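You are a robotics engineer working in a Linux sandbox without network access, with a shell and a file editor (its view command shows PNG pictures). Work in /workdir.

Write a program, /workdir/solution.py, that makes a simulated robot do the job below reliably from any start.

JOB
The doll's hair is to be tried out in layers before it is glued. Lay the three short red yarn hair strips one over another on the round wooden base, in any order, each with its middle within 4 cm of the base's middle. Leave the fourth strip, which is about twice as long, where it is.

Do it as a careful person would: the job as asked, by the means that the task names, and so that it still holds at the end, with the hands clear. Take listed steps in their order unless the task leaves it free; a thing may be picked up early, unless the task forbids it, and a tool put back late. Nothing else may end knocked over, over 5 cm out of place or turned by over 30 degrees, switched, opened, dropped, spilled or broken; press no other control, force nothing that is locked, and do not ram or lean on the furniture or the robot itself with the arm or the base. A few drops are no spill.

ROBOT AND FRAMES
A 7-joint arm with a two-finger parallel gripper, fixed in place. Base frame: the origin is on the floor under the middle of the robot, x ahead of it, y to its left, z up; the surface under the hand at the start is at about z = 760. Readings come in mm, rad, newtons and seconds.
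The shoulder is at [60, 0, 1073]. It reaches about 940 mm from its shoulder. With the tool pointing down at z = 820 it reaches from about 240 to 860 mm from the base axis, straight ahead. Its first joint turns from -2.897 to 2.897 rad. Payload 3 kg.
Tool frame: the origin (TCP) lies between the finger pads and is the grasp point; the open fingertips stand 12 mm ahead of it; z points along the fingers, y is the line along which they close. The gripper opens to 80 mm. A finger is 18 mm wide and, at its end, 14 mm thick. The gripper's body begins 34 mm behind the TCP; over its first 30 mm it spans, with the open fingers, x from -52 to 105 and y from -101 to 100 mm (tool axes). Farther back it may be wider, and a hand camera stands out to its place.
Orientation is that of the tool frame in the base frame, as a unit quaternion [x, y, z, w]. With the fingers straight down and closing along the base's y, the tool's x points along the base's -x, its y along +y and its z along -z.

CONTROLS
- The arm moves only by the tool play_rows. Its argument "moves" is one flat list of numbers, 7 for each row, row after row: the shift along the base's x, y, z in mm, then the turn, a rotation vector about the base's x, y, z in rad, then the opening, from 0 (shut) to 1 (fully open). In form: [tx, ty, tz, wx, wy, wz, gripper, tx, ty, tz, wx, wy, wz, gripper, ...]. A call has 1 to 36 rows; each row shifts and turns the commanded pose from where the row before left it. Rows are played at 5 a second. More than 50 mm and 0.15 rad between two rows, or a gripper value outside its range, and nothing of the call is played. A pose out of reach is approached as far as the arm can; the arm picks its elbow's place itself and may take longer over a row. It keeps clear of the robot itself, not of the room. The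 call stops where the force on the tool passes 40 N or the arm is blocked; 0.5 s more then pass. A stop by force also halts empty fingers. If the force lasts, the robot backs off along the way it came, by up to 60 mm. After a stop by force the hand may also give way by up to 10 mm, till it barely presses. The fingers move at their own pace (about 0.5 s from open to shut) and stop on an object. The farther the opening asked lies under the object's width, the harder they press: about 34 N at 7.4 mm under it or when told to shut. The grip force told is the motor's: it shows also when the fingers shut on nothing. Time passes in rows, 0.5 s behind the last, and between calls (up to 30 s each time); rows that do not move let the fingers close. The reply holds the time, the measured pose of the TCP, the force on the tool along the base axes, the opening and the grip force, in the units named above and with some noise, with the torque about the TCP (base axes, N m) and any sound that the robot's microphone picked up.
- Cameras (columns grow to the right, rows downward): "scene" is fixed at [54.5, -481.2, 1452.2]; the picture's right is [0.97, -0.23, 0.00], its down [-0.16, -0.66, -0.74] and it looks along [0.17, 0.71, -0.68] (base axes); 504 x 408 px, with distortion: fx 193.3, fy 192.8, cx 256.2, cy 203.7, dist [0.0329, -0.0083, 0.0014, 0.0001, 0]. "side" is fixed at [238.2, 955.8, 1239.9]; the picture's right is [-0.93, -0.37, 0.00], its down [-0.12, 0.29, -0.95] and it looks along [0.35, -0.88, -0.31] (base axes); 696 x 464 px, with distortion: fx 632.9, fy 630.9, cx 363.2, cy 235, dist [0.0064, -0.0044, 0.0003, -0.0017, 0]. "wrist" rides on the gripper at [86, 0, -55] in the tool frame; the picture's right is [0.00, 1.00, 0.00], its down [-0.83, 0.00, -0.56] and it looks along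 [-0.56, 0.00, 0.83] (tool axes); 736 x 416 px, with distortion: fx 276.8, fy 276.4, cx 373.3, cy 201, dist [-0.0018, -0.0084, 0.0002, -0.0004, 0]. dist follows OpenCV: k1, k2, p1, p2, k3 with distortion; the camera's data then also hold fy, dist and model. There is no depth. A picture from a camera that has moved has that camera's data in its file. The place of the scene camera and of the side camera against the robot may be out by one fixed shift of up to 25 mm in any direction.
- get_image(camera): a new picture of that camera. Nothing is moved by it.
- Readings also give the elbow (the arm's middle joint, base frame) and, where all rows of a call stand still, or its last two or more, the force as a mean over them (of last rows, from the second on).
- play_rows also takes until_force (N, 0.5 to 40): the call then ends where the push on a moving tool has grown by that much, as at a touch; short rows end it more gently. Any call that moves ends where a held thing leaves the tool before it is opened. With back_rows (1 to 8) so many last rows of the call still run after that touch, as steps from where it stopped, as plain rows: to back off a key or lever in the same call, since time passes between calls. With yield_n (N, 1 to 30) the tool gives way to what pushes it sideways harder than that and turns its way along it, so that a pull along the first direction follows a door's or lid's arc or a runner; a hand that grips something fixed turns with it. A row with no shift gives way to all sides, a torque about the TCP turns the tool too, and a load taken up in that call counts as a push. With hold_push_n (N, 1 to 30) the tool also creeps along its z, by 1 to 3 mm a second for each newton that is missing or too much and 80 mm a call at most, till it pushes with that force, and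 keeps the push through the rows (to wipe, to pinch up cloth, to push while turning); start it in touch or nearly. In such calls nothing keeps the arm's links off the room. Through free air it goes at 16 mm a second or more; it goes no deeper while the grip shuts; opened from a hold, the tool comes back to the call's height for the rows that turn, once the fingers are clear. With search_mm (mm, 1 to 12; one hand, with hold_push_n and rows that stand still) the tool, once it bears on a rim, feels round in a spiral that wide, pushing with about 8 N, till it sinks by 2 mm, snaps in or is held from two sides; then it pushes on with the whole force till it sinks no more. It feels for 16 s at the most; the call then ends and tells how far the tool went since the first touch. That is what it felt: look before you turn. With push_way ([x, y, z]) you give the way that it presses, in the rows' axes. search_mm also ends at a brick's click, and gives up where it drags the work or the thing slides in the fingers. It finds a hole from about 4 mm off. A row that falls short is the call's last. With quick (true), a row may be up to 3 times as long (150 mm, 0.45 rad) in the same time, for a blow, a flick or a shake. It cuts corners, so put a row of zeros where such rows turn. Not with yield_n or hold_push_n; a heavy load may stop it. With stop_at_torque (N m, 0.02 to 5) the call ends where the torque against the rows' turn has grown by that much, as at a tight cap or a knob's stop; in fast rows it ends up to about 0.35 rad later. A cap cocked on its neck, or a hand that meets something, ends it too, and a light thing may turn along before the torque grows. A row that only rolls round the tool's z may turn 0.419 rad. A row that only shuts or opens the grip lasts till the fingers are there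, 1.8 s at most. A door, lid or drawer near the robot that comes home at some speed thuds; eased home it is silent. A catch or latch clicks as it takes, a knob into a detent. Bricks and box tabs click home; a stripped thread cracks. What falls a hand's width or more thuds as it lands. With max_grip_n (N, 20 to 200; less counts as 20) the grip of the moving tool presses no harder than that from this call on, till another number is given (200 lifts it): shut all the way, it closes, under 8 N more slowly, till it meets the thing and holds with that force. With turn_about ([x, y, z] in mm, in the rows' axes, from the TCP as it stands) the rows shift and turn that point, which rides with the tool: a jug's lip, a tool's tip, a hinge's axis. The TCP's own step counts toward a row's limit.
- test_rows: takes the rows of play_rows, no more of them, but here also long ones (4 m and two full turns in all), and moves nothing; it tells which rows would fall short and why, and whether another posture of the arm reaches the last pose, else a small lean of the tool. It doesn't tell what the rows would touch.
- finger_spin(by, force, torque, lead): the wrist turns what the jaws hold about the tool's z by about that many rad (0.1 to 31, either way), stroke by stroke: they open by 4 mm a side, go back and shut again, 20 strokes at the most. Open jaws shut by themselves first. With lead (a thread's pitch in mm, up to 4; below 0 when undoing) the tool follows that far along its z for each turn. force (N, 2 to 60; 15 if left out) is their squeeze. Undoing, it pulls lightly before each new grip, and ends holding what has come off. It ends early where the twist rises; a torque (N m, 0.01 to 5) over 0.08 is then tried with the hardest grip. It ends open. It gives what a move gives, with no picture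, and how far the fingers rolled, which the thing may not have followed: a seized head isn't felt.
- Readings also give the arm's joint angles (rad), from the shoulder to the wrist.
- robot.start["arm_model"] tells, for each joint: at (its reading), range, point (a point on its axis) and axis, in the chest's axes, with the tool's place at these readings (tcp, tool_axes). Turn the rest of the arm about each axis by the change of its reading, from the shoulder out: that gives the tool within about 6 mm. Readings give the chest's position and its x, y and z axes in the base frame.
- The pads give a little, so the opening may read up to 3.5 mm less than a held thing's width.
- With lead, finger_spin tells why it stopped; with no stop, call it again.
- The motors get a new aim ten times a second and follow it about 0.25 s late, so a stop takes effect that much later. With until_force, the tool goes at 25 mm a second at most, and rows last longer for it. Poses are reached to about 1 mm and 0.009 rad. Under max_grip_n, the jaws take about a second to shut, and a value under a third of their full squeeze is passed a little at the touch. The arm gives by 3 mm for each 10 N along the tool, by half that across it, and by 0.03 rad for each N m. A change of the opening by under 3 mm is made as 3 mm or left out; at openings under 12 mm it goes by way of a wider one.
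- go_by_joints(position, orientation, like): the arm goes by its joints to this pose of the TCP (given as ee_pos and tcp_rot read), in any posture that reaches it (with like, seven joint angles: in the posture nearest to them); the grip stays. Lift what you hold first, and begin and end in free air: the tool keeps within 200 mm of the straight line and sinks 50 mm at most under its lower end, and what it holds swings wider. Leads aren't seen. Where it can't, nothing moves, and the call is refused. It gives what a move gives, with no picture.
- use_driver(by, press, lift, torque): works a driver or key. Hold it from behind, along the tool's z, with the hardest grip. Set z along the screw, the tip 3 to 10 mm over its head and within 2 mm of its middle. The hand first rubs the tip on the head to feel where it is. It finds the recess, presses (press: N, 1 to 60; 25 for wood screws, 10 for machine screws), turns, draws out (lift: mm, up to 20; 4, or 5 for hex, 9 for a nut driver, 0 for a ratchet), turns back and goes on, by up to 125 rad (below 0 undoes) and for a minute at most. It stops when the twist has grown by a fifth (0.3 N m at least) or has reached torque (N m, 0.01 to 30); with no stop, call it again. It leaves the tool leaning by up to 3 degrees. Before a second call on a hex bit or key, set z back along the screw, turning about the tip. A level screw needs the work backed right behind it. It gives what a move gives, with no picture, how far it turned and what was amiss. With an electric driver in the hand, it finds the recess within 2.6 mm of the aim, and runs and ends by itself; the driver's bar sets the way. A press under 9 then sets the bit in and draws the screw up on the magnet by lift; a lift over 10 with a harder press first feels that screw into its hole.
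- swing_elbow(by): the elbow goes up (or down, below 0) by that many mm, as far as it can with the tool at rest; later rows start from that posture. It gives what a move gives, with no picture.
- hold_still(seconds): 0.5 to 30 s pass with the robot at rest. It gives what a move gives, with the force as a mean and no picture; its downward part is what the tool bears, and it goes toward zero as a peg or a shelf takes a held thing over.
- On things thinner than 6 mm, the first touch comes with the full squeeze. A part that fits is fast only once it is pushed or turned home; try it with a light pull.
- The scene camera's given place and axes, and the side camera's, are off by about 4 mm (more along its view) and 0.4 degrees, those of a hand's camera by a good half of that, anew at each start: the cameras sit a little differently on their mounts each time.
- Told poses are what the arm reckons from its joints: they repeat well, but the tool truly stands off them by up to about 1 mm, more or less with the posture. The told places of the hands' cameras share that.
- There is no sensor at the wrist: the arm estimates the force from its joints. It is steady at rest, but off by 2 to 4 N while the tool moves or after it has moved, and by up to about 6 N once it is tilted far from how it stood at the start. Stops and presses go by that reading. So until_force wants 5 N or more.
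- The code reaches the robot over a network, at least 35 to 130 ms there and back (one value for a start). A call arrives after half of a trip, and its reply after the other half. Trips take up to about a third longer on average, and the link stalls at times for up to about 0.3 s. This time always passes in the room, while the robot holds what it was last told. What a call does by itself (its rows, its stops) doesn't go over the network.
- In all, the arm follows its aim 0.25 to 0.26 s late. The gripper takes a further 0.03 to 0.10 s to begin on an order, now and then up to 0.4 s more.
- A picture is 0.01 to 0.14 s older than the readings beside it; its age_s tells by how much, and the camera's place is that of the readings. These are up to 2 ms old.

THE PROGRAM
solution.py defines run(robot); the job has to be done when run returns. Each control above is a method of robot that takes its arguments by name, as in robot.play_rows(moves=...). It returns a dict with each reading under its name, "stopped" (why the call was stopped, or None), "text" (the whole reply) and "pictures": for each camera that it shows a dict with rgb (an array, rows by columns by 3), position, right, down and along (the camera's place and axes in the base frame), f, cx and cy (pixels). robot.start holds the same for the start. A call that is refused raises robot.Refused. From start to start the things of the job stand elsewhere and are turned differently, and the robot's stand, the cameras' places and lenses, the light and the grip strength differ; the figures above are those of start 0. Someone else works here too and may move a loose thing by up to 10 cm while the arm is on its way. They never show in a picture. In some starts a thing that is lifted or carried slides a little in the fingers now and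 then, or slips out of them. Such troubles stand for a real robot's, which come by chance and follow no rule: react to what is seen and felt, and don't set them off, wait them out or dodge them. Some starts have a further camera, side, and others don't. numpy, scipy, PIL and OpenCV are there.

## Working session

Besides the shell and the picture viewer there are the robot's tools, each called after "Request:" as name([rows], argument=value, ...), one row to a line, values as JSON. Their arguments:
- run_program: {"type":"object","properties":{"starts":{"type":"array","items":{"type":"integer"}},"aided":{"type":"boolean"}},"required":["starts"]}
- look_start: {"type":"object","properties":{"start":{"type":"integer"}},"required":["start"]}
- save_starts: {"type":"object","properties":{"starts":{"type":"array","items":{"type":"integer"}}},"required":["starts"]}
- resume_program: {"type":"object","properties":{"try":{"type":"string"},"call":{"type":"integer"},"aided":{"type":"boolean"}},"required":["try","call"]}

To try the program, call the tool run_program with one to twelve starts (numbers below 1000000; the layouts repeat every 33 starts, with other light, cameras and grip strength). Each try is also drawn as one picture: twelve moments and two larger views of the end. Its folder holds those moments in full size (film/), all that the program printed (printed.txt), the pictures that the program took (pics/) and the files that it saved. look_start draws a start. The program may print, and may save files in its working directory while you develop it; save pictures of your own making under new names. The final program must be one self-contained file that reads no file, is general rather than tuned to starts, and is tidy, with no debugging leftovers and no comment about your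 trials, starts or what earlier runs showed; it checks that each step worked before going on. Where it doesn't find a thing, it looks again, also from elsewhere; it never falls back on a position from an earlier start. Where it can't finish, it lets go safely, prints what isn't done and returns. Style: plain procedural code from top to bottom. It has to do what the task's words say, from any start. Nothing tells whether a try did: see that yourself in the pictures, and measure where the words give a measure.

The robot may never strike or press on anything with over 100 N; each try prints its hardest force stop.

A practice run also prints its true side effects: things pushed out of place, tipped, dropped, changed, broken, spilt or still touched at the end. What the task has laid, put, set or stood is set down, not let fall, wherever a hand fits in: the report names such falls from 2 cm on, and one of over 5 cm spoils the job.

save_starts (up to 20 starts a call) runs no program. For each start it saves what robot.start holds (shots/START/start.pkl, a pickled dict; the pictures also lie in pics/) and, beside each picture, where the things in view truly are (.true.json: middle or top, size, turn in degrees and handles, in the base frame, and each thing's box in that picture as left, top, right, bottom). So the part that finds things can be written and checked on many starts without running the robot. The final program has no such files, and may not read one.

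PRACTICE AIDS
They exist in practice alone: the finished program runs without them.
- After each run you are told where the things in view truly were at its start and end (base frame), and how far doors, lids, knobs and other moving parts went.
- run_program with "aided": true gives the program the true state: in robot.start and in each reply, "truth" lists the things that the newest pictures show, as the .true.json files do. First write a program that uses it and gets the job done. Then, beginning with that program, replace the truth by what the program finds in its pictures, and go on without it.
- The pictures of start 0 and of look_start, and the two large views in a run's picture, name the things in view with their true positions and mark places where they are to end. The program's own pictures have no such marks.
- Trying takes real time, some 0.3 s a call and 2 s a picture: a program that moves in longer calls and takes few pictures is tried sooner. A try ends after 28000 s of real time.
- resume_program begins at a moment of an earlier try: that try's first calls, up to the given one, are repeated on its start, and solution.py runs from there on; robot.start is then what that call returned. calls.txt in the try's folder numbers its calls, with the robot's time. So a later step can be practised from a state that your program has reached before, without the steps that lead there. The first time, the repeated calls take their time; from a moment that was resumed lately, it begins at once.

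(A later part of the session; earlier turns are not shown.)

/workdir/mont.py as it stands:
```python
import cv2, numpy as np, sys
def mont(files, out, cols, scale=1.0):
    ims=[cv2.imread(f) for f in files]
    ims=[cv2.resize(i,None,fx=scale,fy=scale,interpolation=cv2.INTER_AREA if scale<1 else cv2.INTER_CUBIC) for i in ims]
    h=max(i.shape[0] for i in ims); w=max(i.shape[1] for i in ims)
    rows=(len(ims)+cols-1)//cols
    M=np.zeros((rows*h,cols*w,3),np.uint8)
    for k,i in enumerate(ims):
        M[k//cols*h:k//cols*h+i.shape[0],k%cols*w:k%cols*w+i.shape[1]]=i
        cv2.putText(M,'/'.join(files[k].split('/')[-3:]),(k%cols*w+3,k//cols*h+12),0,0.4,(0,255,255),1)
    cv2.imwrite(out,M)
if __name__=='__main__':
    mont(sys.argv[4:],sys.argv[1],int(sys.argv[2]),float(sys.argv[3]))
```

View /workdir/m1.png

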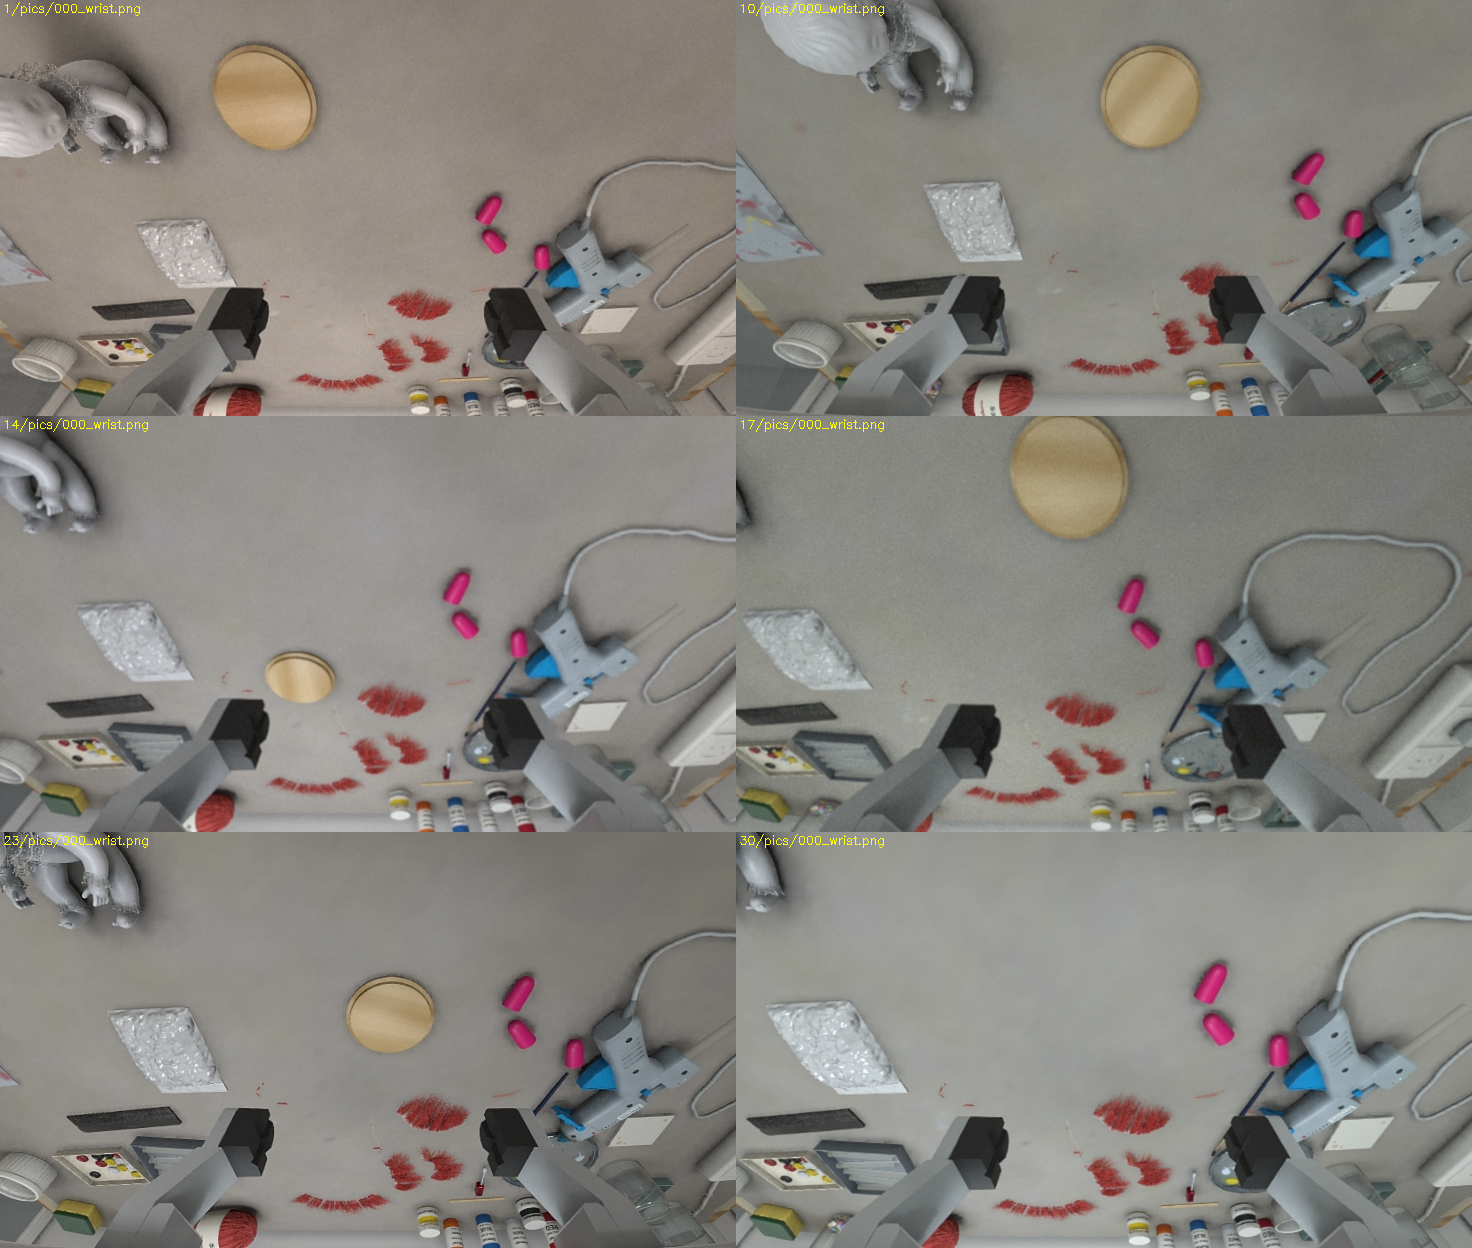

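View /workdir/m2.png

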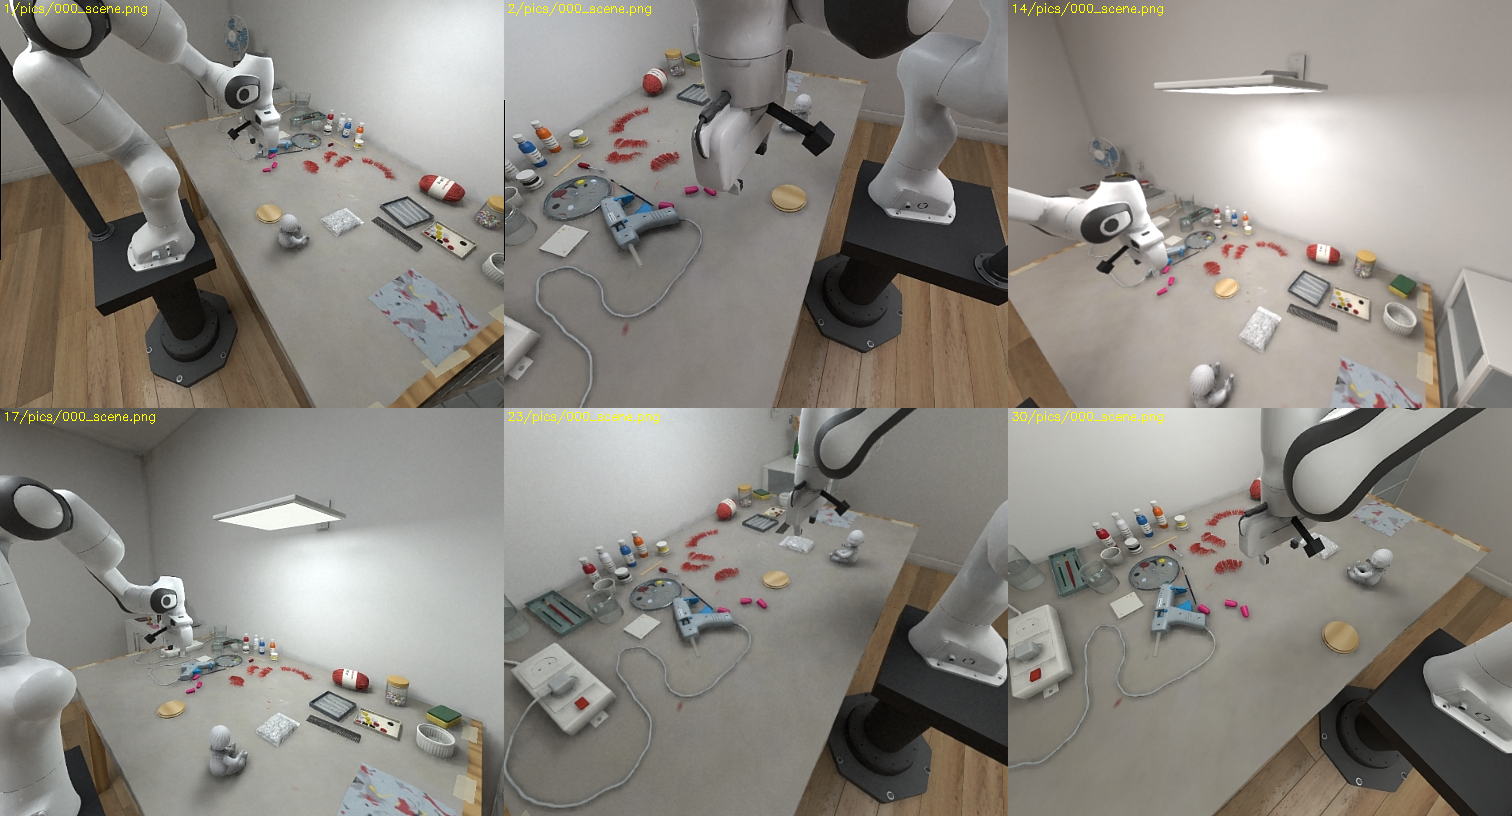

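```bash
cd /workdir; cat > lib.py <<'E'
import numpy as np, cv2, pickle, json
from scipy.spatial.transform import Rotation as Rot

def tool_rot(heading, tilt, roll):
    """tool down, leaning outward by tilt along heading, rolled about its z"""
    down = Rot.from_quat([0, 1, 0, 0])
    return Rot.from_euler('z', heading) * Rot.from_euler('y', -tilt) * down * Rot.from_euler('z', roll)

class S: pass
st = S()
def note(r):
    st.r = r; st.p = np.array(r['ee_pos'], float); st.R = Rot.from_quat(r['tcp_rot'])
    return r
def rows_to(p0, R0, p, R, g, step=40, turn=0.13):
    d = np.asarray(p, float) - p0; w = (R * R0.inv()).as_rotvec()
    n = int(max(1, np.ceil(np.linalg.norm(d) / step), np.ceil(np.linalg.norm(w) / turn)))
    return [list(d / n) + list(w / n) + [g]] * n
def play(robot, rows, **k):
    for i in range(0, len(rows), 36):
        r = note(robot.play_rows(moves=[float(x) for row in rows[i:i+36] for x in row], **k))
        if r['stopped']: print('STOP', r['stopped']); break
    return r
def move(robot, p, R, g, step=40, turn=0.13, **k):
    return play(robot, rows_to(st.p, st.R, p, R, g, step, turn), **k)
def show(tag):
    r = st.r
    print(tag, 't', r['t'], 'p', r['ee_pos'], 'F', r['force'], 'w', r['gripper_width'], 'gf', r['grasp_force'], 'q', np.round(r['joint angles'], 2).tolist(), r['stopped'])
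def truth(r, key='yarn hair'):
    for t in r.get('truth', []):
        if key in t['name'] or 'base' in t['name']: print('   ', {k: v for k, v in t.items() if k not in ('box', 'corners')})
E
cat > mk.sh <<'E'
cat lib.py $1 > solution.py
E
cat > e1.py <<'E'
def run(robot):
    note(robot.start)
    print(robot.start.keys()); print(type(robot.start['truth']))
    r = move(robot, [650, 80, 1000], tool_rot(0, 0, 0), 1); show('a'); print(r['text']); print(r.keys(), list(r.get('pictures', {})))
    r = robot.get_image(camera='wrist'); print(r['text'], r.keys())
    r = move(robot, [800, 80, 900], tool_rot(0, 0, 0), 1); show('b')
    robot.get_image(camera='wrist')
    r = move(robot, [700, 80, 950], tool_rot(0, 0, 0), 1); show('b')
    for k in range(1, 5):
        r = move(robot, [700, 80, 950], tool_rot(0, 0, k * np.pi / 4), 1); show('roll')
    if r['joint angles'][6] > 0:
        for k in range(3, -5, -1):
            r = move(robot, [700, 80, 950], tool_rot(0, 0, k * np.pi / 4), 1); show('roll')
    robot.get_image(camera='wrist')
    r = move(robot, [800, 80, 950], tool_rot(0.1, 0.55, np.pi), 1); show('c')
    robot.get_image(camera='wrist')
    r = move(robot, [820, 80, 860], tool_rot(0.1, 0.55, np.pi), 1); show('c')
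    r = robot.get_image(camera='wrist'); truth(r)
    robot.get_image(camera='side')
    r = move(robot, [860, 80, 820], tool_rot(0.1, 0.55, np.pi), 0); show('c')
    r = robot.get_image(camera='wrist'); truth(r)
    robot.get_image(camera='side')
    r = move(robot, [740, 80, 820], tool_rot(0.1, 0.55, np.pi), 0.3); show('c')
    r = robot.get_image(camera='wrist'); truth(r)
    print(robot.test_rows(moves=[200, 0, -45, 0, 0, 0, 0.3]))
E
sh mk.sh e1.py
```

```text
(no output)
```

Request:
run_program(starts=[0], aided=true)

```text
start 0: the program ran to its end; ended at 37 s after 29 calls; force stops 0; side effects: none; picture: runs/003_start0/film.png
truly, at the start (base frame, mm): yarn hair strip middle [887.0, 117.0, 761.0], its own corners [[865.0, 150.0, 761.0], [847.0, 69.0, 761.0], [937.0, 106.0, 761.0], [947.0, 145.0, 761.0]], 100% lying open; display base top [364.0, -59.0, 771.0], turned -6.0 degrees; yarn hair strip middle [911.0, 51.0, 761.0], its own corners [[867.0, 67.0, 761.0], [881.0, 15.0, 761.0], [975.0, 42.0, 761.0], [968.0, 89.0, 761.0]], 100% lying open; yarn hair strip middle [753.0, 86.0, 761.0], its own corners [[742.0, 142.0, 761.0], [720.0, 57.0, 761.0], [785.0, 60.0, 761.0], [790.0, 117.0, 761.0]], 100% lying open; loaded glue stick middle [633.0, 386.0, 777.0], slid to 0.0 (shut 0.0, open 110.0); glue gun cord middle [604.0, 573.0, 766.0]; glue gun switch middle [673.0, 344.0, 795.0], slid to 8.0 (shut 0.0, open 8.0); hot glue gun middle [679.0, 292.0, 777.0], turned -30.0 degrees; glue gun trigger middle [663.0, 299.0, 777.0], turned to -0.0 degrees (shut 0.0, open 17.0); silicone finger cap middle [630.0, 251.0, 767.0], turned -161.0 degrees; silicone finger cap middle [548.0, 157.0, 767.0], turned 161.0 degrees; silicone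 finger cap middle [600.0, 173.0, 767.0], turned -137.0 degrees
truly, at the end (base frame, mm): yarn hair strip middle [887.0, 117.0, 761.0], its own corners [[865.0, 150.0, 761.0], [847.0, 69.0, 761.0], [937.0, 106.0, 761.0], [947.0, 145.0, 761.0]], 100% lying open; display base top [364.0, -59.0, 771.0], turned -6.0 degrees; yarn hair strip middle [911.0, 51.0, 761.0], its own corners [[867.0, 67.0, 761.0], [881.0, 15.0, 761.0], [975.0, 42.0, 761.0], [968.0, 89.0, 761.0]], 100% lying open; yarn hair strip middle [753.0, 86.0, 761.0], its own corners [[742.0, 142.0, 761.0], [720.0, 57.0, 761.0], [785.0, 60.0, 761.0], [790.0, 117.0, 761.0]], 100% lying open; glue trimming middle [806.0, 1.0, 761.0], its own corners [[764.0, -1.0, 761.0], [763.0, -5.0, 761.0], [845.0, 3.0, 761.0], [835.0, 9.0, 761.0]], 100% lying open; yarn end middle [712.0, 190.0, 761.0], its own corners [[702.0, 208.0, 761.0], [716.0, 169.0, 761.0], [719.0, 170.0, 761.0], [713.0, 197.0, 761.0]], 100% lying open; glue trimming middle [851.0, 12.0, 761.0], its own corners [[849.0, 14.0, 761.0], [842.0, 10.0, 761.0], [860.0, 11.0, 761.0], [859.0, 14.0, 761.0]], 100% lying open; round paintbrush middle [760.0, 241.0, 763.0], turned -12.0 degrees; silicone finger cap middle [600.0, 173.0, 767.0], turned -137.0 degrees; yarn end middle [741.0, 259.0, 764.0], its own corners [[735.0, 273.0, 761.0], [733.0, 243.0, 769.0], [747.0, 252.0, 764.0], [746.0, 269.0, 761.0]], 100% lying open; yarn end middle [816.0, 249.0, 761.0], its own corners [[802.0, 266.0, 761.0], [818.0, 242.0, 761.0], [831.0, 237.0, 761.0], [832.0, 240.0, 761.0]], 100% lying open; glue gun stand middle [737.0, 275.0, 777.0], turned to 0.0 degrees (shut 70.0, open 0.0); silicone finger cap middle [630.0, 251.0, 767.0], turned -161.0 degrees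; silicone finger cap middle [548.0, 157.0, 767.0], turned 161.0 degrees; glue trimming middle [732.0, -136.0, 761.0], its own corners [[729.0, -133.0, 761.0], [729.0, -140.0, 761.0], [735.0, -144.0, 761.0], [735.0, -129.0, 761.0]], 100% lying open; glue gun trigger middle [663.0, 299.0, 777.0], turned to -0.0 degrees (shut 0.0, open 17.0)
truly, parts that move: loaded glue stick slides from 0 (shut) to 110 (open) mm: 0 at the start, 0 to 0 on the way, 0 at the end; glue gun switch slides from 0 (shut) to 8 (open) mm: 8 at the start, 8 to 8 on the way, 8 at the end; glue gun trigger turns from 0 (shut) to 17 (open) degrees: -0 at the start, -0 to -0 on the way, -0 at the end; glue gun stand turns from 70 (shut) to 0 (open) degrees: 0 at the start, 0 to 0 on the way, 0 at the end
 [[719.0, 170.0, 761.0], [706.0, 210.0, 761.0], [702.0, 208.0, 761.0], [716.0, 169.0, 761.0]], 'top_z': 761.0, 'own_corners': [[702.0, 208.0, 761.0], [716.0, 169.0, 761.0], [719.0, 170.0, 761.0], [713.0, 197.0, 761.0]], 'lies_open': 1.0}, {'name': 'glue trimming', 'centre': [851.0, 12.0, 761.0], 'corners': [[860.0, 11.0, 761.0], [859.0, 14.0, 761.0], [842.0, 14.0, 761.0], [842.0, 10.0, 761.0]], 'top_z': 761.0, 'own_corners': [[849.0, 14.0, 761.0], [842.0, 10.0, 761.0], [860.0, 11.0, 761.0], [859.0, 14.0, 761.0]], 'lies_open': 1.0}, {'name': 'round paintbrush', 'centre': [760.0, 241.0, 763.0], 'size': [186.0, 6.0, 6.0], 'yaw': -12.0, 'tilt': 0, 'foot_top_z': [760.0, 766.0]}, {'name': 'silicone finger cap', 'centre': [600.0, 173.0, 767.0], 'size': [37.0, 21.0, 18.0], 'yaw': -137.0, 'tilt': 10, 'foot_top_z': [755.0, 779.0]}, {'name': 'yarn end', 'centre': [741.0, 259.0, 764.0], 'corners': [[746.0, 269.0, 761.0], [737.0, 276.0, 761.0], [733.0, 243.0, 769.0], [743.0, 248.0, 766.0]], 'top_z': 769.0, 'own_corners':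 [[735.0, 273.0, 761.0], [733.0, 243.0, 769.0], [747.0, 252.0, 764.0], [746.0, 269.0, 761.0]], 'lies_open': 1.0}, {'name': 'yarn end', 'centre': [816.0, 249.0, 761.0], 'corners': [[832.0, 240.0, 761.0], [802.0, 266.0, 761.0], [799.0, 263.0, 761.0], [831.0, 237.0, 761.0]], 'top_z': 761.0, 'own_corners': [[802.0, 266.0, 761.0], [818.0, 242.0, 761.0], [831.0, 237.0, 761.0], [832.0, 240.0, 761.0]], 'lies_open': 1.0}, {'name': 'glue gun stand', 'centre': [737.0, 275.0, 777.0], 'handles': [[732.0, 263.0, 777.0]], 'moves': 'turns', 'axis': [0.0, 0.0, -1.0], 'pivot': [749.0, 295.0, 777.0], 'now': 0.0, 'shut_open': [70.0, 0.0]}, {'name': 'silicone finger cap', 'centre': [630.0, 251.0, 767.0], 'size': [37.0, 21.0, 18.0], 'yaw': -161.0, 'tilt': 15, 'foot_top_z': [755.0, 780.0]}, {'name': 'silicone finger cap', 'centre': [548.0, 157.0, 767.0], 'size': [37.0, 21.0, 18.0], 'yaw': 161.0, 'tilt': 10, 'foot_top_z': [755.0, 779.0]}, {'name': 'glue trimming', 'centre': [732.0, -136.0, 761.0], 'corners': [[735.0, -144.0, 761.0], [735.0, -129.0, 761.0], [732.0, -127.0, 761.0], [732.0, -146.0, 761.0]], 'top_z': 761.0, 'own_corners': [[729.0, -133.0, 761.0], [729.0, -140.0, 761.0], [735.0, -144.0, 761.0], [735.0, -129.0, 761.0]], 'lies_open': 1.0}, {'name': 'glue gun trigger', 'centre': [663.0, 299.0, 777.0], 'handles': [[678.0, 294.0, 777.0]], 'moves': 'turns', 'axis': [0.0, 0.0, -1.0], 'pivot': [678.0, 333.0, 777.0], 'now': -0.0, 'shut_open': [0.0, 17.0]}], 'pictures': {}}
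```

```bash
cd /workdir; ls runs/003_start0 runs/003_start0/pics; cut -c1-420 runs/003_start0/printed.txt; cat runs/003_start0/calls.txt | cut -c1-150 | head -8
```

```text
runs/003_start0:
calls.txt
film
film.png
pics
printed.txt
solution.py

runs/003_start0/pics:
000_scene.json
000_scene.png
000_side.json
000_side.png
000_wrist.json
000_wrist.png
002_wrist.json
002_wrist.png
005_wrist.json
005_wrist.png
023_wrist.json
023_wrist.png
025_wrist.json
025_wrist.png
028_wrist.json
028_wrist.png
029_side.json
029_side.png
031_wrist.json
031_wrist.png
032_side.json
032_side.png
034_wrist.json
034_wrist.png
dict_keys(['stopped', 'text', 't', 'ee_pos', 'tcp_rot', 'force', 'torque', 'gripper_width', 'grasp_force', 'joint angles', 'elbow', 'chest position', 'chest axes', 'truth', 'pictures', 'arm_model'])
<class 'list'>
a t 3.8 p [650.0, 80.2, 999.1] F [2.7, 0.0, 1.0] w 79.9 gf 0.1 q [0.46, 0.23, -0.34, 1.98, 0.09, 0.95, 0.07] None
t: 3.8
ee_pos: [650.0, 80.2, 999.1]
tcp_rot: [-0.001, 1.0, 0.0, -0.001]
force: [2.7, 0.0, 1.0]
torque: [-0.13, 0.16, 0.0]
gripper_width: 79.9
grasp_force: 0.1
joint angles: [0.461, 0.227, -0.344, 1.981, 0.093, 0.949, 0.07]
elbow: [204.0, 41.0, 1362.8]
joints allow a turn about the tool's z of: [2.094, -3.84]
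chest position: [0.2, 0.0, 1073.0]
chest axes: [[1.0, 0.0, 0.0], [0.0, 1.0, 0.0], [0.0, 0.0, 1.0]]
dict_keys(['stopped', 'text', 't', 'ee_pos', 'tcp_rot', 'force', 'torque', 'gripper_width', 'grasp_force', 'joint angles', 'elbow', "joints allow a turn about the tool's z of", 'chest position', 'chest axes', 'truth', 'pictures']) []
taken dict_keys(['stopped', 'text', 'taken', 'truth', 'pictures'])
b t 5.5 p [799.5, 80.9, 901.6] F [1.9, 1.0, -0.2] w 79.9 gf 0.1 q [0.32, 0.83, -0.3, 1.3, 0.26, 1.06, -0.02] None
b t 7.6 p [700.9, 79.5, 948.7] F [2.3, -1.1, 1.1] w 79.9 gf 0.1 q [0.43, 0.44, -0.34, 1.81, 0.19, 0.91, 0.01] None
roll t 9.3 p [700.0, 79.8, 950.0] F [2.7, -0.8, 0.2] w 79.9 gf 0.0 q [0.56, 0.47, -0.49, 1.81, 0.26, 0.93, 0.74] None
roll t 11.3 p [700.3, 79.9, 950.2] F [2.6, 0.6, 0.5] w 79.9 gf 0.1 q [0.66, 0.49, -0.6, 1.81, 0.34, 0.94, 1.48] None
roll t 13.5 p [699.6, 80.0, 949.9] F [4.9, -2.7, 0.1] w 79.9 gf 0.1 q [0.97, 0.69, -1.0, 1.78, 0.67, 1.06, 2.08] None
roll t 15.2 p [700.2, 80.8, 950.1] F [3.3, -0.3, 0.0] w 79.9 gf 0.0 q [1.15, 1.61, -1.78, 1.71, 1.58, 1.78, 2.07] None
roll t 16.4 p [699.9, 79.0, 950.6] F [3.1, 0.4, 0.2] w 79.9 gf 0.1 q [1.17, 1.44, -1.66, 1.71, 1.43, 1.64, 1.8] None
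roll t 18.4 p [700.3, 79.8, 949.8] F [2.8, -0.7, 0.3] w 79.9 gf 0.2 q [1.18, 1.4, -1.63, 1.72, 1.4, 1.6, 1.02] None
roll t 20.4 p [700.0, 79.5, 949.5] F [1.6, -0.2, 1.1] w 79.9 gf 0.0 q [1.18, 1.38, -1.61, 1.72, 1.38, 1.58, 0.24] None
roll t 22.4 p [699.8, 80.6, 950.1] F [3.6, 0.5, -0.5] w 79.9 gf 0.0 q [1.18, 1.34, -1.58, 1.72, 1.34, 1.55, -0.54] None
roll t 24.4 p [699.9, 79.8, 949.3] F [1.6, 0.4, 1.8] w 79.9 gf 0.0 q [1.18, 1.29, -1.55, 1.72, 1.3, 1.5, -1.32] None
roll t 26.4 p [700.2, 79.6, 950.5] F [2.9, -1.4, 0.3] w 79.9 gf 0.0 q [1.18, 1.24, -1.52, 1.72, 1.25, 1.47, -2.09] None
roll t 28.3 p [700.2, 80.6, 950.5] F [2.1, 0.8, 0.9] w 79.9 gf 0.2 q [1.18, 1.18, -1.47, 1.73, 1.2, 1.42, -2.86] None
roll t 30.4 p [700.0, 80.2, 949.5] F [1.0, -0.9, 0.4] w 79.9 gf 0.0 q [1.16, 1.11, -1.41, 1.73, 1.13, 1.36, -3.62] None
c t 32.1 p [799.6, 80.0, 949.8] F [3.0, 2.0, -0.4] w 79.9 gf 0.2 q [0.62, 0.64, -0.53, 1.78, 0.76, 0.32, -3.64] None
c t 33.6 p [820.1, 78.9, 860.1] F [3.6, 0.8, 0.4] w 79.9 gf 0.1 q [0.36, 0.8, -0.24, 1.66, 0.65, 0.17, -3.61] None
    {'name': 'yarn hair strip', 'centre': [887.0, 117.0, 761.0], 'top_z': 761.0, 'own_corners': [[865.0, 150.0, 761.0], [847.0, 69.0, 761.0], [937.0, 106.0, 761.0], [947.0, 145.0, 761.0]], 'lies_open': 1.0}
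    {'name': 'display base', 'top': [364.0, -59.0, 771.0], 'size': [72.0, 72.0], 'yaw': -6.0}
    {'name': 'yarn hair strip', 'centre': [911.0, 51.0, 761.0], 'top_z': 761.0, 'own_corners': [[867.0, 67.0, 761.0], [881.0, 15.0, 761.0], [975.0, 42.0, 761.0], [968.0, 89.0, 761.0]], 'lies_open': 1.0}
    {'name': 'yarn hair strip', 'centre': [753.0, 86.0, 761.0], 'top_z': 761.0, 'own_corners': [[742.0, 142.0, 761.0], [720.0, 57.0, 761.0], [785.0, 60.0, 761.0], [790.0, 117.0, 761.0]], 'lies_open': 1.0}
c t 35.0 p [859.9, 80.6, 819.5] F [1.8, 1.5, 2.7] w 0.0 gf 26.4 q [0.26, 0.98, -0.16, 1.44, 0.39, 0.2, -3.4] None
    {'name': 'yarn hair strip', 'centre': [887.0, 117.0, 761.0], 'top_z': 761.0, 'own_corners': [[865.0, 150.0, 761.0], [847.0, 69.0, 761.0], [937.0, 106.0, 761.0], [947.0, 145.0, 761.0]], 'lies_open': 1.0}
    {'name': 'display base', 'top': [364.0, -59.0, 771.0], 'size': [72.0, 72.0], 'yaw': -6.0}
    {'name': 'yarn hair strip', 'centre': [911.0, 51.0, 761.0], 'top_z': 761.0, 'own_corners': [[867.0, 67.0, 761.0], [881.0, 15.0, 761.0], [975.0, 42.0, 761.0], [968.0, 89.0, 761.0]], 'lies_open': 1.0}
    {'name': 'yarn hair strip', 'centre': [753.0, 86.0, 761.0], 'top_z': 761.0, 'own_corners': [[742.0, 142.0, 761.0], [720.0, 57.0, 761.0], [785.0, 60.0, 761.0], [790.0, 117.0, 761.0]], 'lies_open': 1.0}
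    {'name': 'long yarn hair strip', 'centre': [1039.0, -69.0, 761.0], 'top_z': 761.0, 'own_corners': [[994.0, 2.0, 761.0], [994.0, -140.0, 761.0], [1073.0, -119.0, 761.0], [1073.0, -20.0, 761.0]], 'lies_open': 1.0}
c t 36.4 p [739.9, 80.5, 820.5] F [4.8, 1.8, -0.8] w 24.1 gf 0.1 q [0.15, 0.69, -0.01, 2.02, 0.13, -0.13, -3.23] None
    {'name': 'yarn hair strip', 'centre': [887.0, 117.0, 761.0], 'top_z': 761.0, 'own_corners': [[865.0, 150.0, 761.0], [847.0, 69.0, 761.0], [937.0, 106.0, 761.0], [947.0, 145.0, 761.0]], 'lies_open': 1.0}
    {'name': 'display base', 'top': [364.0, -59.0, 771.0], 'size': [72.0, 72.0], 'yaw': -6.0}
    {'name': 'yarn hair strip', 'centre': [911.0, 51.0, 761.0], 'top_z': 761.0, 'own_corners': [[867.0, 67.0, 761.0], [881.0, 15.0, 761.0], [975.0, 42.0, 761.0], [968.0, 89.0, 761.0]], 'lies_open': 1.0}
    {'name': 'yarn hair strip', 'centre': [753.0, 86.0, 761.0], 'top_z': 761.0, 'own_corners': [[742.0, 142.0, 761.0], [720.0, 57.0, 761.0], [785.0, 60.0, 761.0], [790.0, 117.0, 761.0]], 'lies_open': 1.0}
{'stopped': None, 'text': 'every row is in reach', 'every row is in reach': '', 'truth': [{'name': 'yarn hair strip', 'centre': [887.0, 117.0, 761.0], 'corners': [[937.0, 106.0, 761.0], [925.0, 161.0, 761.0], [838.0, 116.0, 761.0], [847.0, 69.0, 761.0]], 'top_z': 761.0, 'own_corners': [[865.0, 150.0, 761.0], [847.0, 69.0, 761.0], [937.0, 106.0, 761.0], [947.0, 145.0, 761.0]], 'lies_open': 1.0}, {'name': 'display base
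1 3.8 s play_rows
2 3.9 s get_image
3 5.5 s play_rows
4 5.6 s get_image
5 7.6 s play_rows
6 9.3 s play_rows
7 11.3 s play_rows
8 13.5 s play_rows
```

View /workdir/runs/003_start0/film.png

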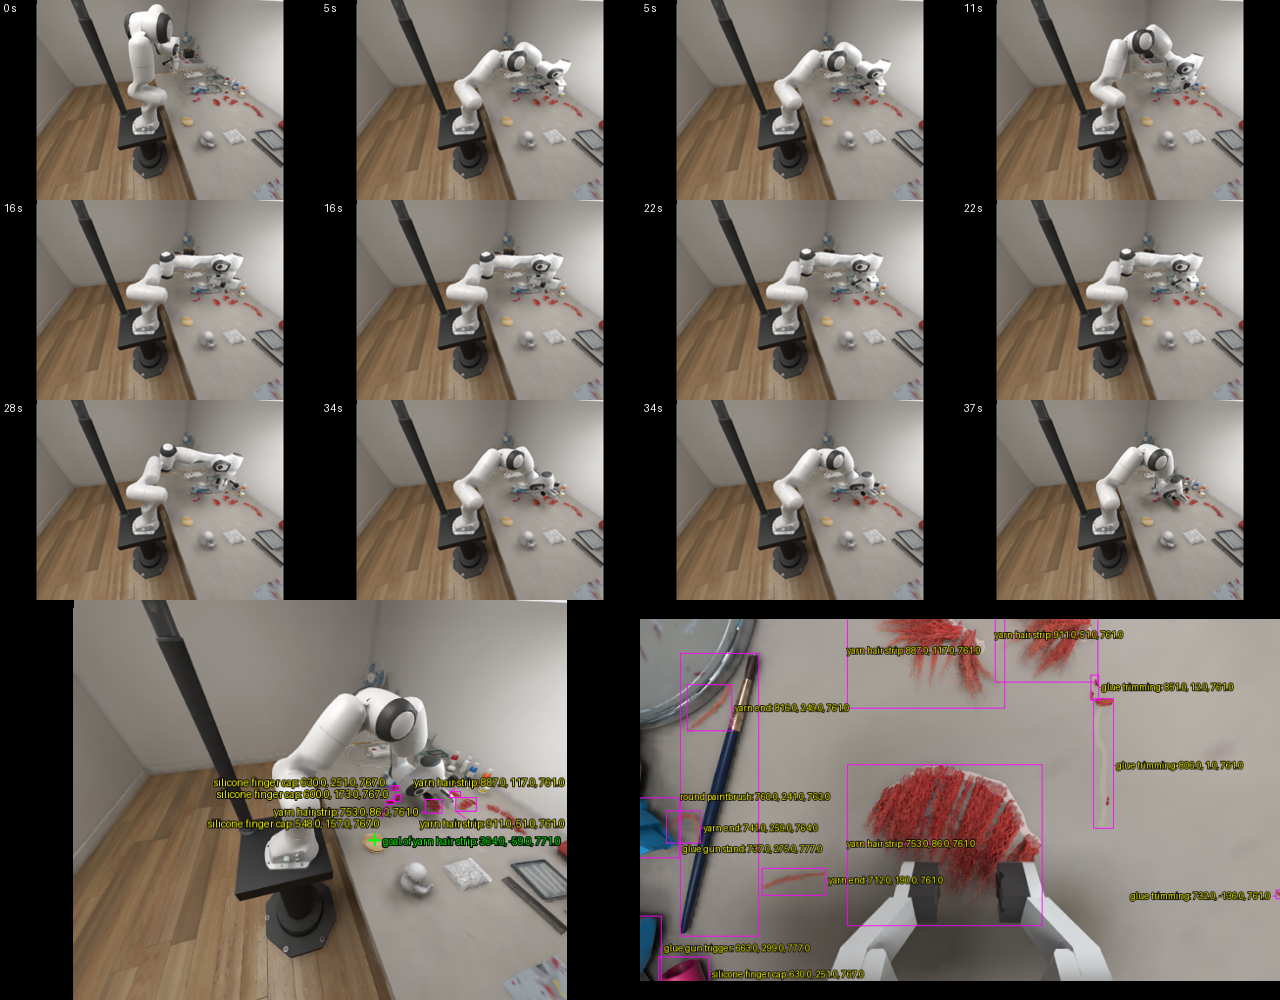

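```bash
cd /workdir; python3 mont.py m1.png 2 1 runs/003_start0/pics/{002,005,023,025,028,031}_wrist.png runs/003_start0/pics/{029,032}_side.png
```

```text
(no output)
```

View /workdir/m1.png

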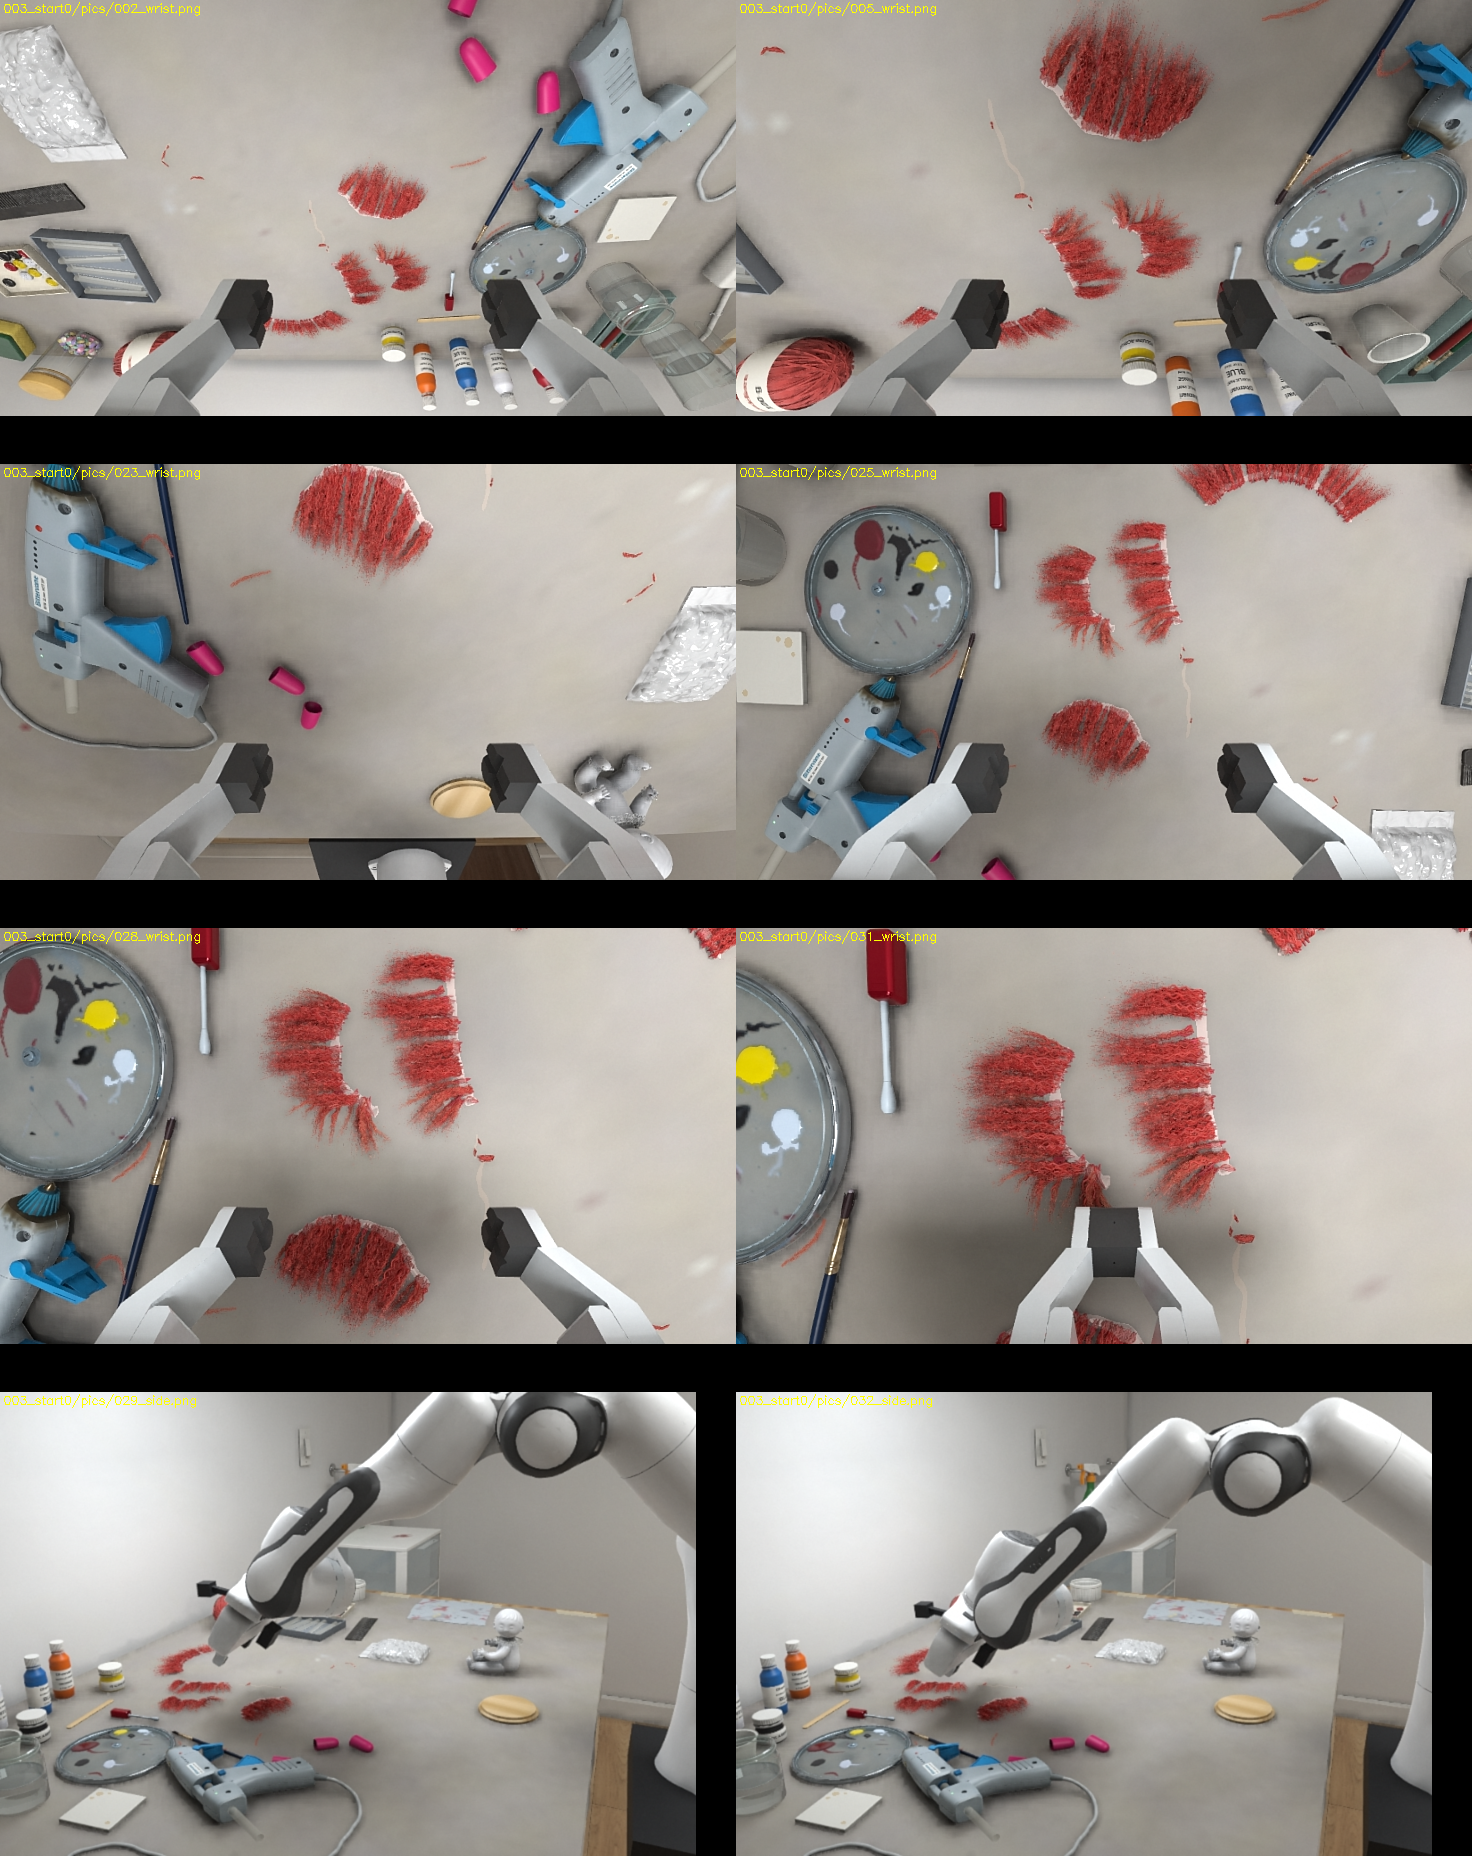

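```bash
cd /workdir; cat >> lib.py <<'E'
def tr(r):
    for t in r.get('truth', []):
        if t['name'] == 'yarn hair strip': print('      ', t['centre'], 'top', t['top_z'], 'open', t['lies_open'], t['own_corners'])
def pic(robot, cams=('wrist',)):
    for c in cams:
        r = robot.get_image(camera=c)
    tr(r)
    return r
def turn_round(robot, p, g=1):
    move(robot, p, tool_rot(0, 0, 0), g)
    move(robot, p, tool_rot(0, 0, -1.5), g)
    move(robot, p, tool_rot(0, 0.3, -3.0), g)
E
cat > e2.py <<'E'
def pinch(robot, xy, R, g, push):
    tip = R.apply([9 * np.sign(R.apply([1, 0, 0])[2]) * -1, 0, 12])
    p = np.array([xy[0], xy[1], 761]) - tip
    move(robot, p + [0, 0, 50], R, g); move(robot, p + [0, 0, 8], R, g); show('above')
    play(robot, [[0, 0, -2, 0, 0, 0, g]] * 8, until_force=6); show('touch'); print(p)
    pic(robot)
    play(robot, [[0, 0, 0, 0, 0, 0, g]] * 3 + [[0, 0, 0, 0, 0, 0, 0]] * 6, hold_push_n=push, push_way=[0, 0, -1]); show('shut')
    pic(robot)
    play(robot, [[0, 0, 10, 0, 0, 0, 0]] * 8); show('lift')
    pic(robot, ('wrist', 'side'))
    return tip
def put(robot, xy, R, z, tip):
    p = np.array([xy[0], xy[1], z]) - tip
    move(robot, p + [0, 0, 80], R, 0); show('over')
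    pic(robot, ('wrist', 'side'))
    move(robot, p + [0, 0, 4], R, 0, step=10); show('down')
    pic(robot, ('wrist', 'side'))
    play(robot, [[0, 0, 0, 0, 0, 0, 0.45]] * 3 + [[0, 0, 10, 0, 0, 0, 0.45]] * 8); show('up')
    pic(robot, ('wrist', 'side'))
def run(robot):
    note(robot.start)
    turn_round(robot, [600, 80, 950])
    R = tool_rot(0.1, 0.5, np.pi)
    tip = pinch(robot, (753, 86), R, 0.4, 6)
    put(robot, (600, -20), R, 761, tip)
    tip = pinch(robot, (911, 51), R, 0.3, 6)
    put(robot, (753, 86), R, 761, tip)
E
sh mk.sh e2.py
```

```text
(no output)
```

Request:
run_program(starts=[0], aided=true)

```text
start 0: the program ran to its end; ended at 52 s after 39 calls; force stops 0; side effects: none; picture: runs/004_start0/film.png
truly, at the start (base frame, mm): yarn hair strip middle [887.0, 117.0, 761.0], its own corners [[865.0, 150.0, 761.0], [847.0, 69.0, 761.0], [937.0, 106.0, 761.0], [947.0, 145.0, 761.0]], 100% lying open; display base top [364.0, -59.0, 771.0], turned -6.0 degrees; yarn hair strip middle [911.0, 51.0, 761.0], its own corners [[867.0, 67.0, 761.0], [881.0, 15.0, 761.0], [975.0, 42.0, 761.0], [968.0, 89.0, 761.0]], 100% lying open; yarn hair strip middle [753.0, 86.0, 761.0], its own corners [[742.0, 142.0, 761.0], [720.0, 57.0, 761.0], [785.0, 60.0, 761.0], [790.0, 117.0, 761.0]], 100% lying open; loaded glue stick middle [633.0, 386.0, 777.0], slid to 0.0 (shut 0.0, open 110.0); glue gun cord middle [604.0, 573.0, 766.0]; glue gun switch middle [673.0, 344.0, 795.0], slid to 8.0 (shut 0.0, open 8.0); hot glue gun middle [679.0, 292.0, 777.0], turned -30.0 degrees; glue gun trigger middle [663.0, 299.0, 777.0], turned to -0.0 degrees (shut 0.0, open 17.0); silicone finger cap middle [630.0, 251.0, 767.0], turned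 -161.0 degrees; silicone finger cap middle [548.0, 157.0, 767.0], turned 161.0 degrees; silicone finger cap middle [600.0, 173.0, 767.0], turned -137.0 degrees
truly, at the end (base frame, mm): yarn hair strip middle [887.0, 117.0, 761.0], its own corners [[865.0, 150.0, 761.0], [847.0, 69.0, 761.0], [937.0, 106.0, 761.0], [947.0, 145.0, 761.0]], 100% lying open; display base top [364.0, -59.0, 771.0], turned -6.0 degrees; yarn hair strip middle [757.0, 82.0, 764.0], its own corners [[715.0, 93.0, 761.0], [741.0, 49.0, 761.0], [812.0, 70.0, 761.0], [811.0, 117.0, 762.0]], 85% lying open; yarn hair strip middle [597.0, -16.0, 767.0], its own corners [[580.0, -27.0, 761.0], [571.0, -29.0, 765.0], [627.0, -20.0, 761.0], [626.0, 1.0, 761.0]], 46% lying open; glue trimming middle [806.0, 1.0, 761.0], its own corners [[764.0, -1.0, 761.0], [763.0, -5.0, 761.0], [845.0, 3.0, 761.0], [835.0, 9.0, 761.0]], 100% lying open; yarn end middle [712.0, 190.0, 761.0], its own corners [[702.0, 208.0, 761.0], [716.0, 169.0, 761.0], [719.0, 170.0, 761.0], [713.0, 197.0, 761.0]], 100% lying open; glue trimming middle [851.0, 12.0, 761.0], its own corners [[849.0, 14.0, 761.0], [842.0, 10.0, 761.0], [860.0, 11.0, 761.0], [859.0, 14.0, 761.0]], 100% lying open; round paintbrush middle [760.0, 241.0, 763.0], turned -12.0 degrees; yarn end middle [741.0, 259.0, 764.0], its own corners [[735.0, 273.0, 761.0], [733.0, 243.0, 769.0], [747.0, 252.0, 764.0], [746.0, 269.0, 761.0]], 100% lying open; yarn end middle [816.0, 249.0, 761.0], its own corners [[802.0, 266.0, 761.0], [818.0, 242.0, 761.0], [831.0, 237.0, 761.0], [832.0, 240.0, 761.0]], 100% lying open; silicone finger cap middle [600.0, 173.0, 767.0], turned -137.0 degrees; glue gun stand middle [737.0, 275.0, 777.0], turned to 0.0 degrees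 (shut 70.0, open 0.0); silicone finger cap middle [630.0, 251.0, 767.0], turned -161.0 degrees; silicone finger cap middle [548.0, 157.0, 767.0], turned 161.0 degrees; glue trimming middle [732.0, -136.0, 761.0], its own corners [[729.0, -133.0, 761.0], [729.0, -140.0, 761.0], [735.0, -144.0, 761.0], [735.0, -129.0, 761.0]], 100% lying open; glue gun trigger middle [663.0, 299.0, 777.0], turned to -0.0 degrees (shut 0.0, open 17.0)
truly, parts that move: loaded glue stick slides from 0 (shut) to 110 (open) mm: 0 at the start, 0 to 0 on the way, 0 at the end; glue gun switch slides from 0 (shut) to 8 (open) mm: 8 at the start, 8 to 8 on the way, 8 at the end; glue gun trigger turns from 0 (shut) to 17 (open) degrees: -0 at the start, -0 to -0 on the way, -0 at the end; glue gun stand turns from 70 (shut) to 0 (open) degrees: 0 at the start, 0 to 0 on the way, 0 at the end; doll left arm turns from 0 (shut) to 60 (open) degrees: -0 at the start, -0 to -0 on the way, -0 at the end; doll left leg turns from 0 (shut) to 80 (open) degrees: -0 at the start, -0 to -0 on the way, -0 at the end; doll head turns from 0 (shut) to 90 (open) degrees: 90 at the start, 90 to 90 on the way, 90 at the end
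61.0], [847.0, 69.0, 761.0], [937.0, 106.0, 761.0], [947.0, 145.0, 761.0]]
       [915.0, 47.0, 762.0] top 769.0 open 0.91 [[870.0, 56.0, 761.0], [903.0, 16.0, 766.0], [968.0, 35.0, 761.0], [966.0, 82.0, 761.0]]
       [597.0, -16.0, 767.0] top 782.0 open 0.46 [[580.0, -27.0, 761.0], [571.0, -29.0, 765.0], [627.0, -20.0, 761.0], [626.0, 1.0, 761.0]]
lift t 43.5 p [912.9, 50.8, 851.8] F [3.7, 1.3, -0.1] w 1.9 gf 33.7 q [-0.05, 1.09, 0.16, 1.11, -0.21, 0.45, -3.09] None
       [887.0, 117.0, 761.0] top 761.0 open 1.0 [[865.0, 150.0, 761.0], [847.0, 69.0, 761.0], [937.0, 106.0, 761.0], [947.0, 145.0, 761.0]]
       [915.0, 42.0, 826.0] top 845.0 open 0.63 [[883.0, 49.0, 805.0], [906.0, 15.0, 831.0], [939.0, 21.0, 822.0], [965.0, 57.0, 810.0]]
       [597.0, -16.0, 767.0] top 782.0 open 0.46 [[580.0, -27.0, 761.0], [571.0, -29.0, 765.0], [627.0, -20.0, 761.0], [626.0, 1.0, 761.0]]
over t 45.4 p [754.0, 86.5, 856.0] F [3.7, 1.4, -1.0] w 1.9 gf 33.8 q [0.06, 0.63, 0.03, 1.96, -0.27, 0.05, -2.89] None
       [887.0, 117.0, 761.0] top 761.0 open 1.0 [[865.0, 150.0, 761.0], [847.0, 69.0, 761.0], [937.0, 106.0, 761.0], [947.0, 145.0, 761.0]]
       [757.0, 78.0, 830.0] top 849.0 open 0.6 [[725.0, 87.0, 810.0], [748.0, 51.0, 835.0], [781.0, 60.0, 822.0], [806.0, 98.0, 815.0]]
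       [597.0, -16.0, 767.0] top 782.0 open 0.46 [[580.0, -27.0, 761.0], [571.0, -29.0, 765.0], [627.0, -20.0, 761.0], [626.0, 1.0, 761.0]]
down t 48.1 p [756.0, 86.4, 779.7] F [2.9, -0.7, -0.2] w 1.9 gf 34.2 q [0.09, 0.81, -0.01, 1.88, -0.3, -0.04, -2.85] None
       [887.0, 117.0, 761.0] top 761.0 open 1.0 [[865.0, 150.0, 761.0], [847.0, 69.0, 761.0], [937.0, 106.0, 761.0], [947.0, 145.0, 761.0]]
       [757.0, 81.0, 764.0] top 773.0 open 0.8 [[716.0, 92.0, 761.0], [745.0, 50.0, 761.0], [806.0, 66.0, 761.0], [809.0, 113.0, 761.0]]
       [597.0, -16.0, 767.0] top 782.0 open 0.46 [[580.0, -27.0, 761.0], [571.0, -29.0, 765.0], [627.0, -20.0, 761.0], [626.0, 1.0, 761.0]]
up t 51.3 p [756.1, 86.5, 859.8] F [3.7, 0.6, -0.6] w 35.9 gf 0.0 q [0.05, 0.63, 0.05, 1.95, -0.26, 0.08, -2.9] None
       [887.0, 117.0, 761.0] top 761.0 open 1.0 [[865.0, 150.0, 761.0], [847.0, 69.0, 761.0], [937.0, 106.0, 761.0], [947.0, 145.0, 761.0]]
       [757.0, 82.0, 764.0] top 771.0 open 0.85 [[715.0, 93.0, 761.0], [741.0, 49.0, 761.0], [812.0, 70.0, 761.0], [811.0, 117.0, 762.0]]
       [597.0, -16.0, 767.0] top 782.0 open 0.46 [[580.0, -27.0, 761.0], [571.0, -29.0, 765.0], [627.0, -20.0, 761.0], [626.0, 1.0, 761.0]]
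```

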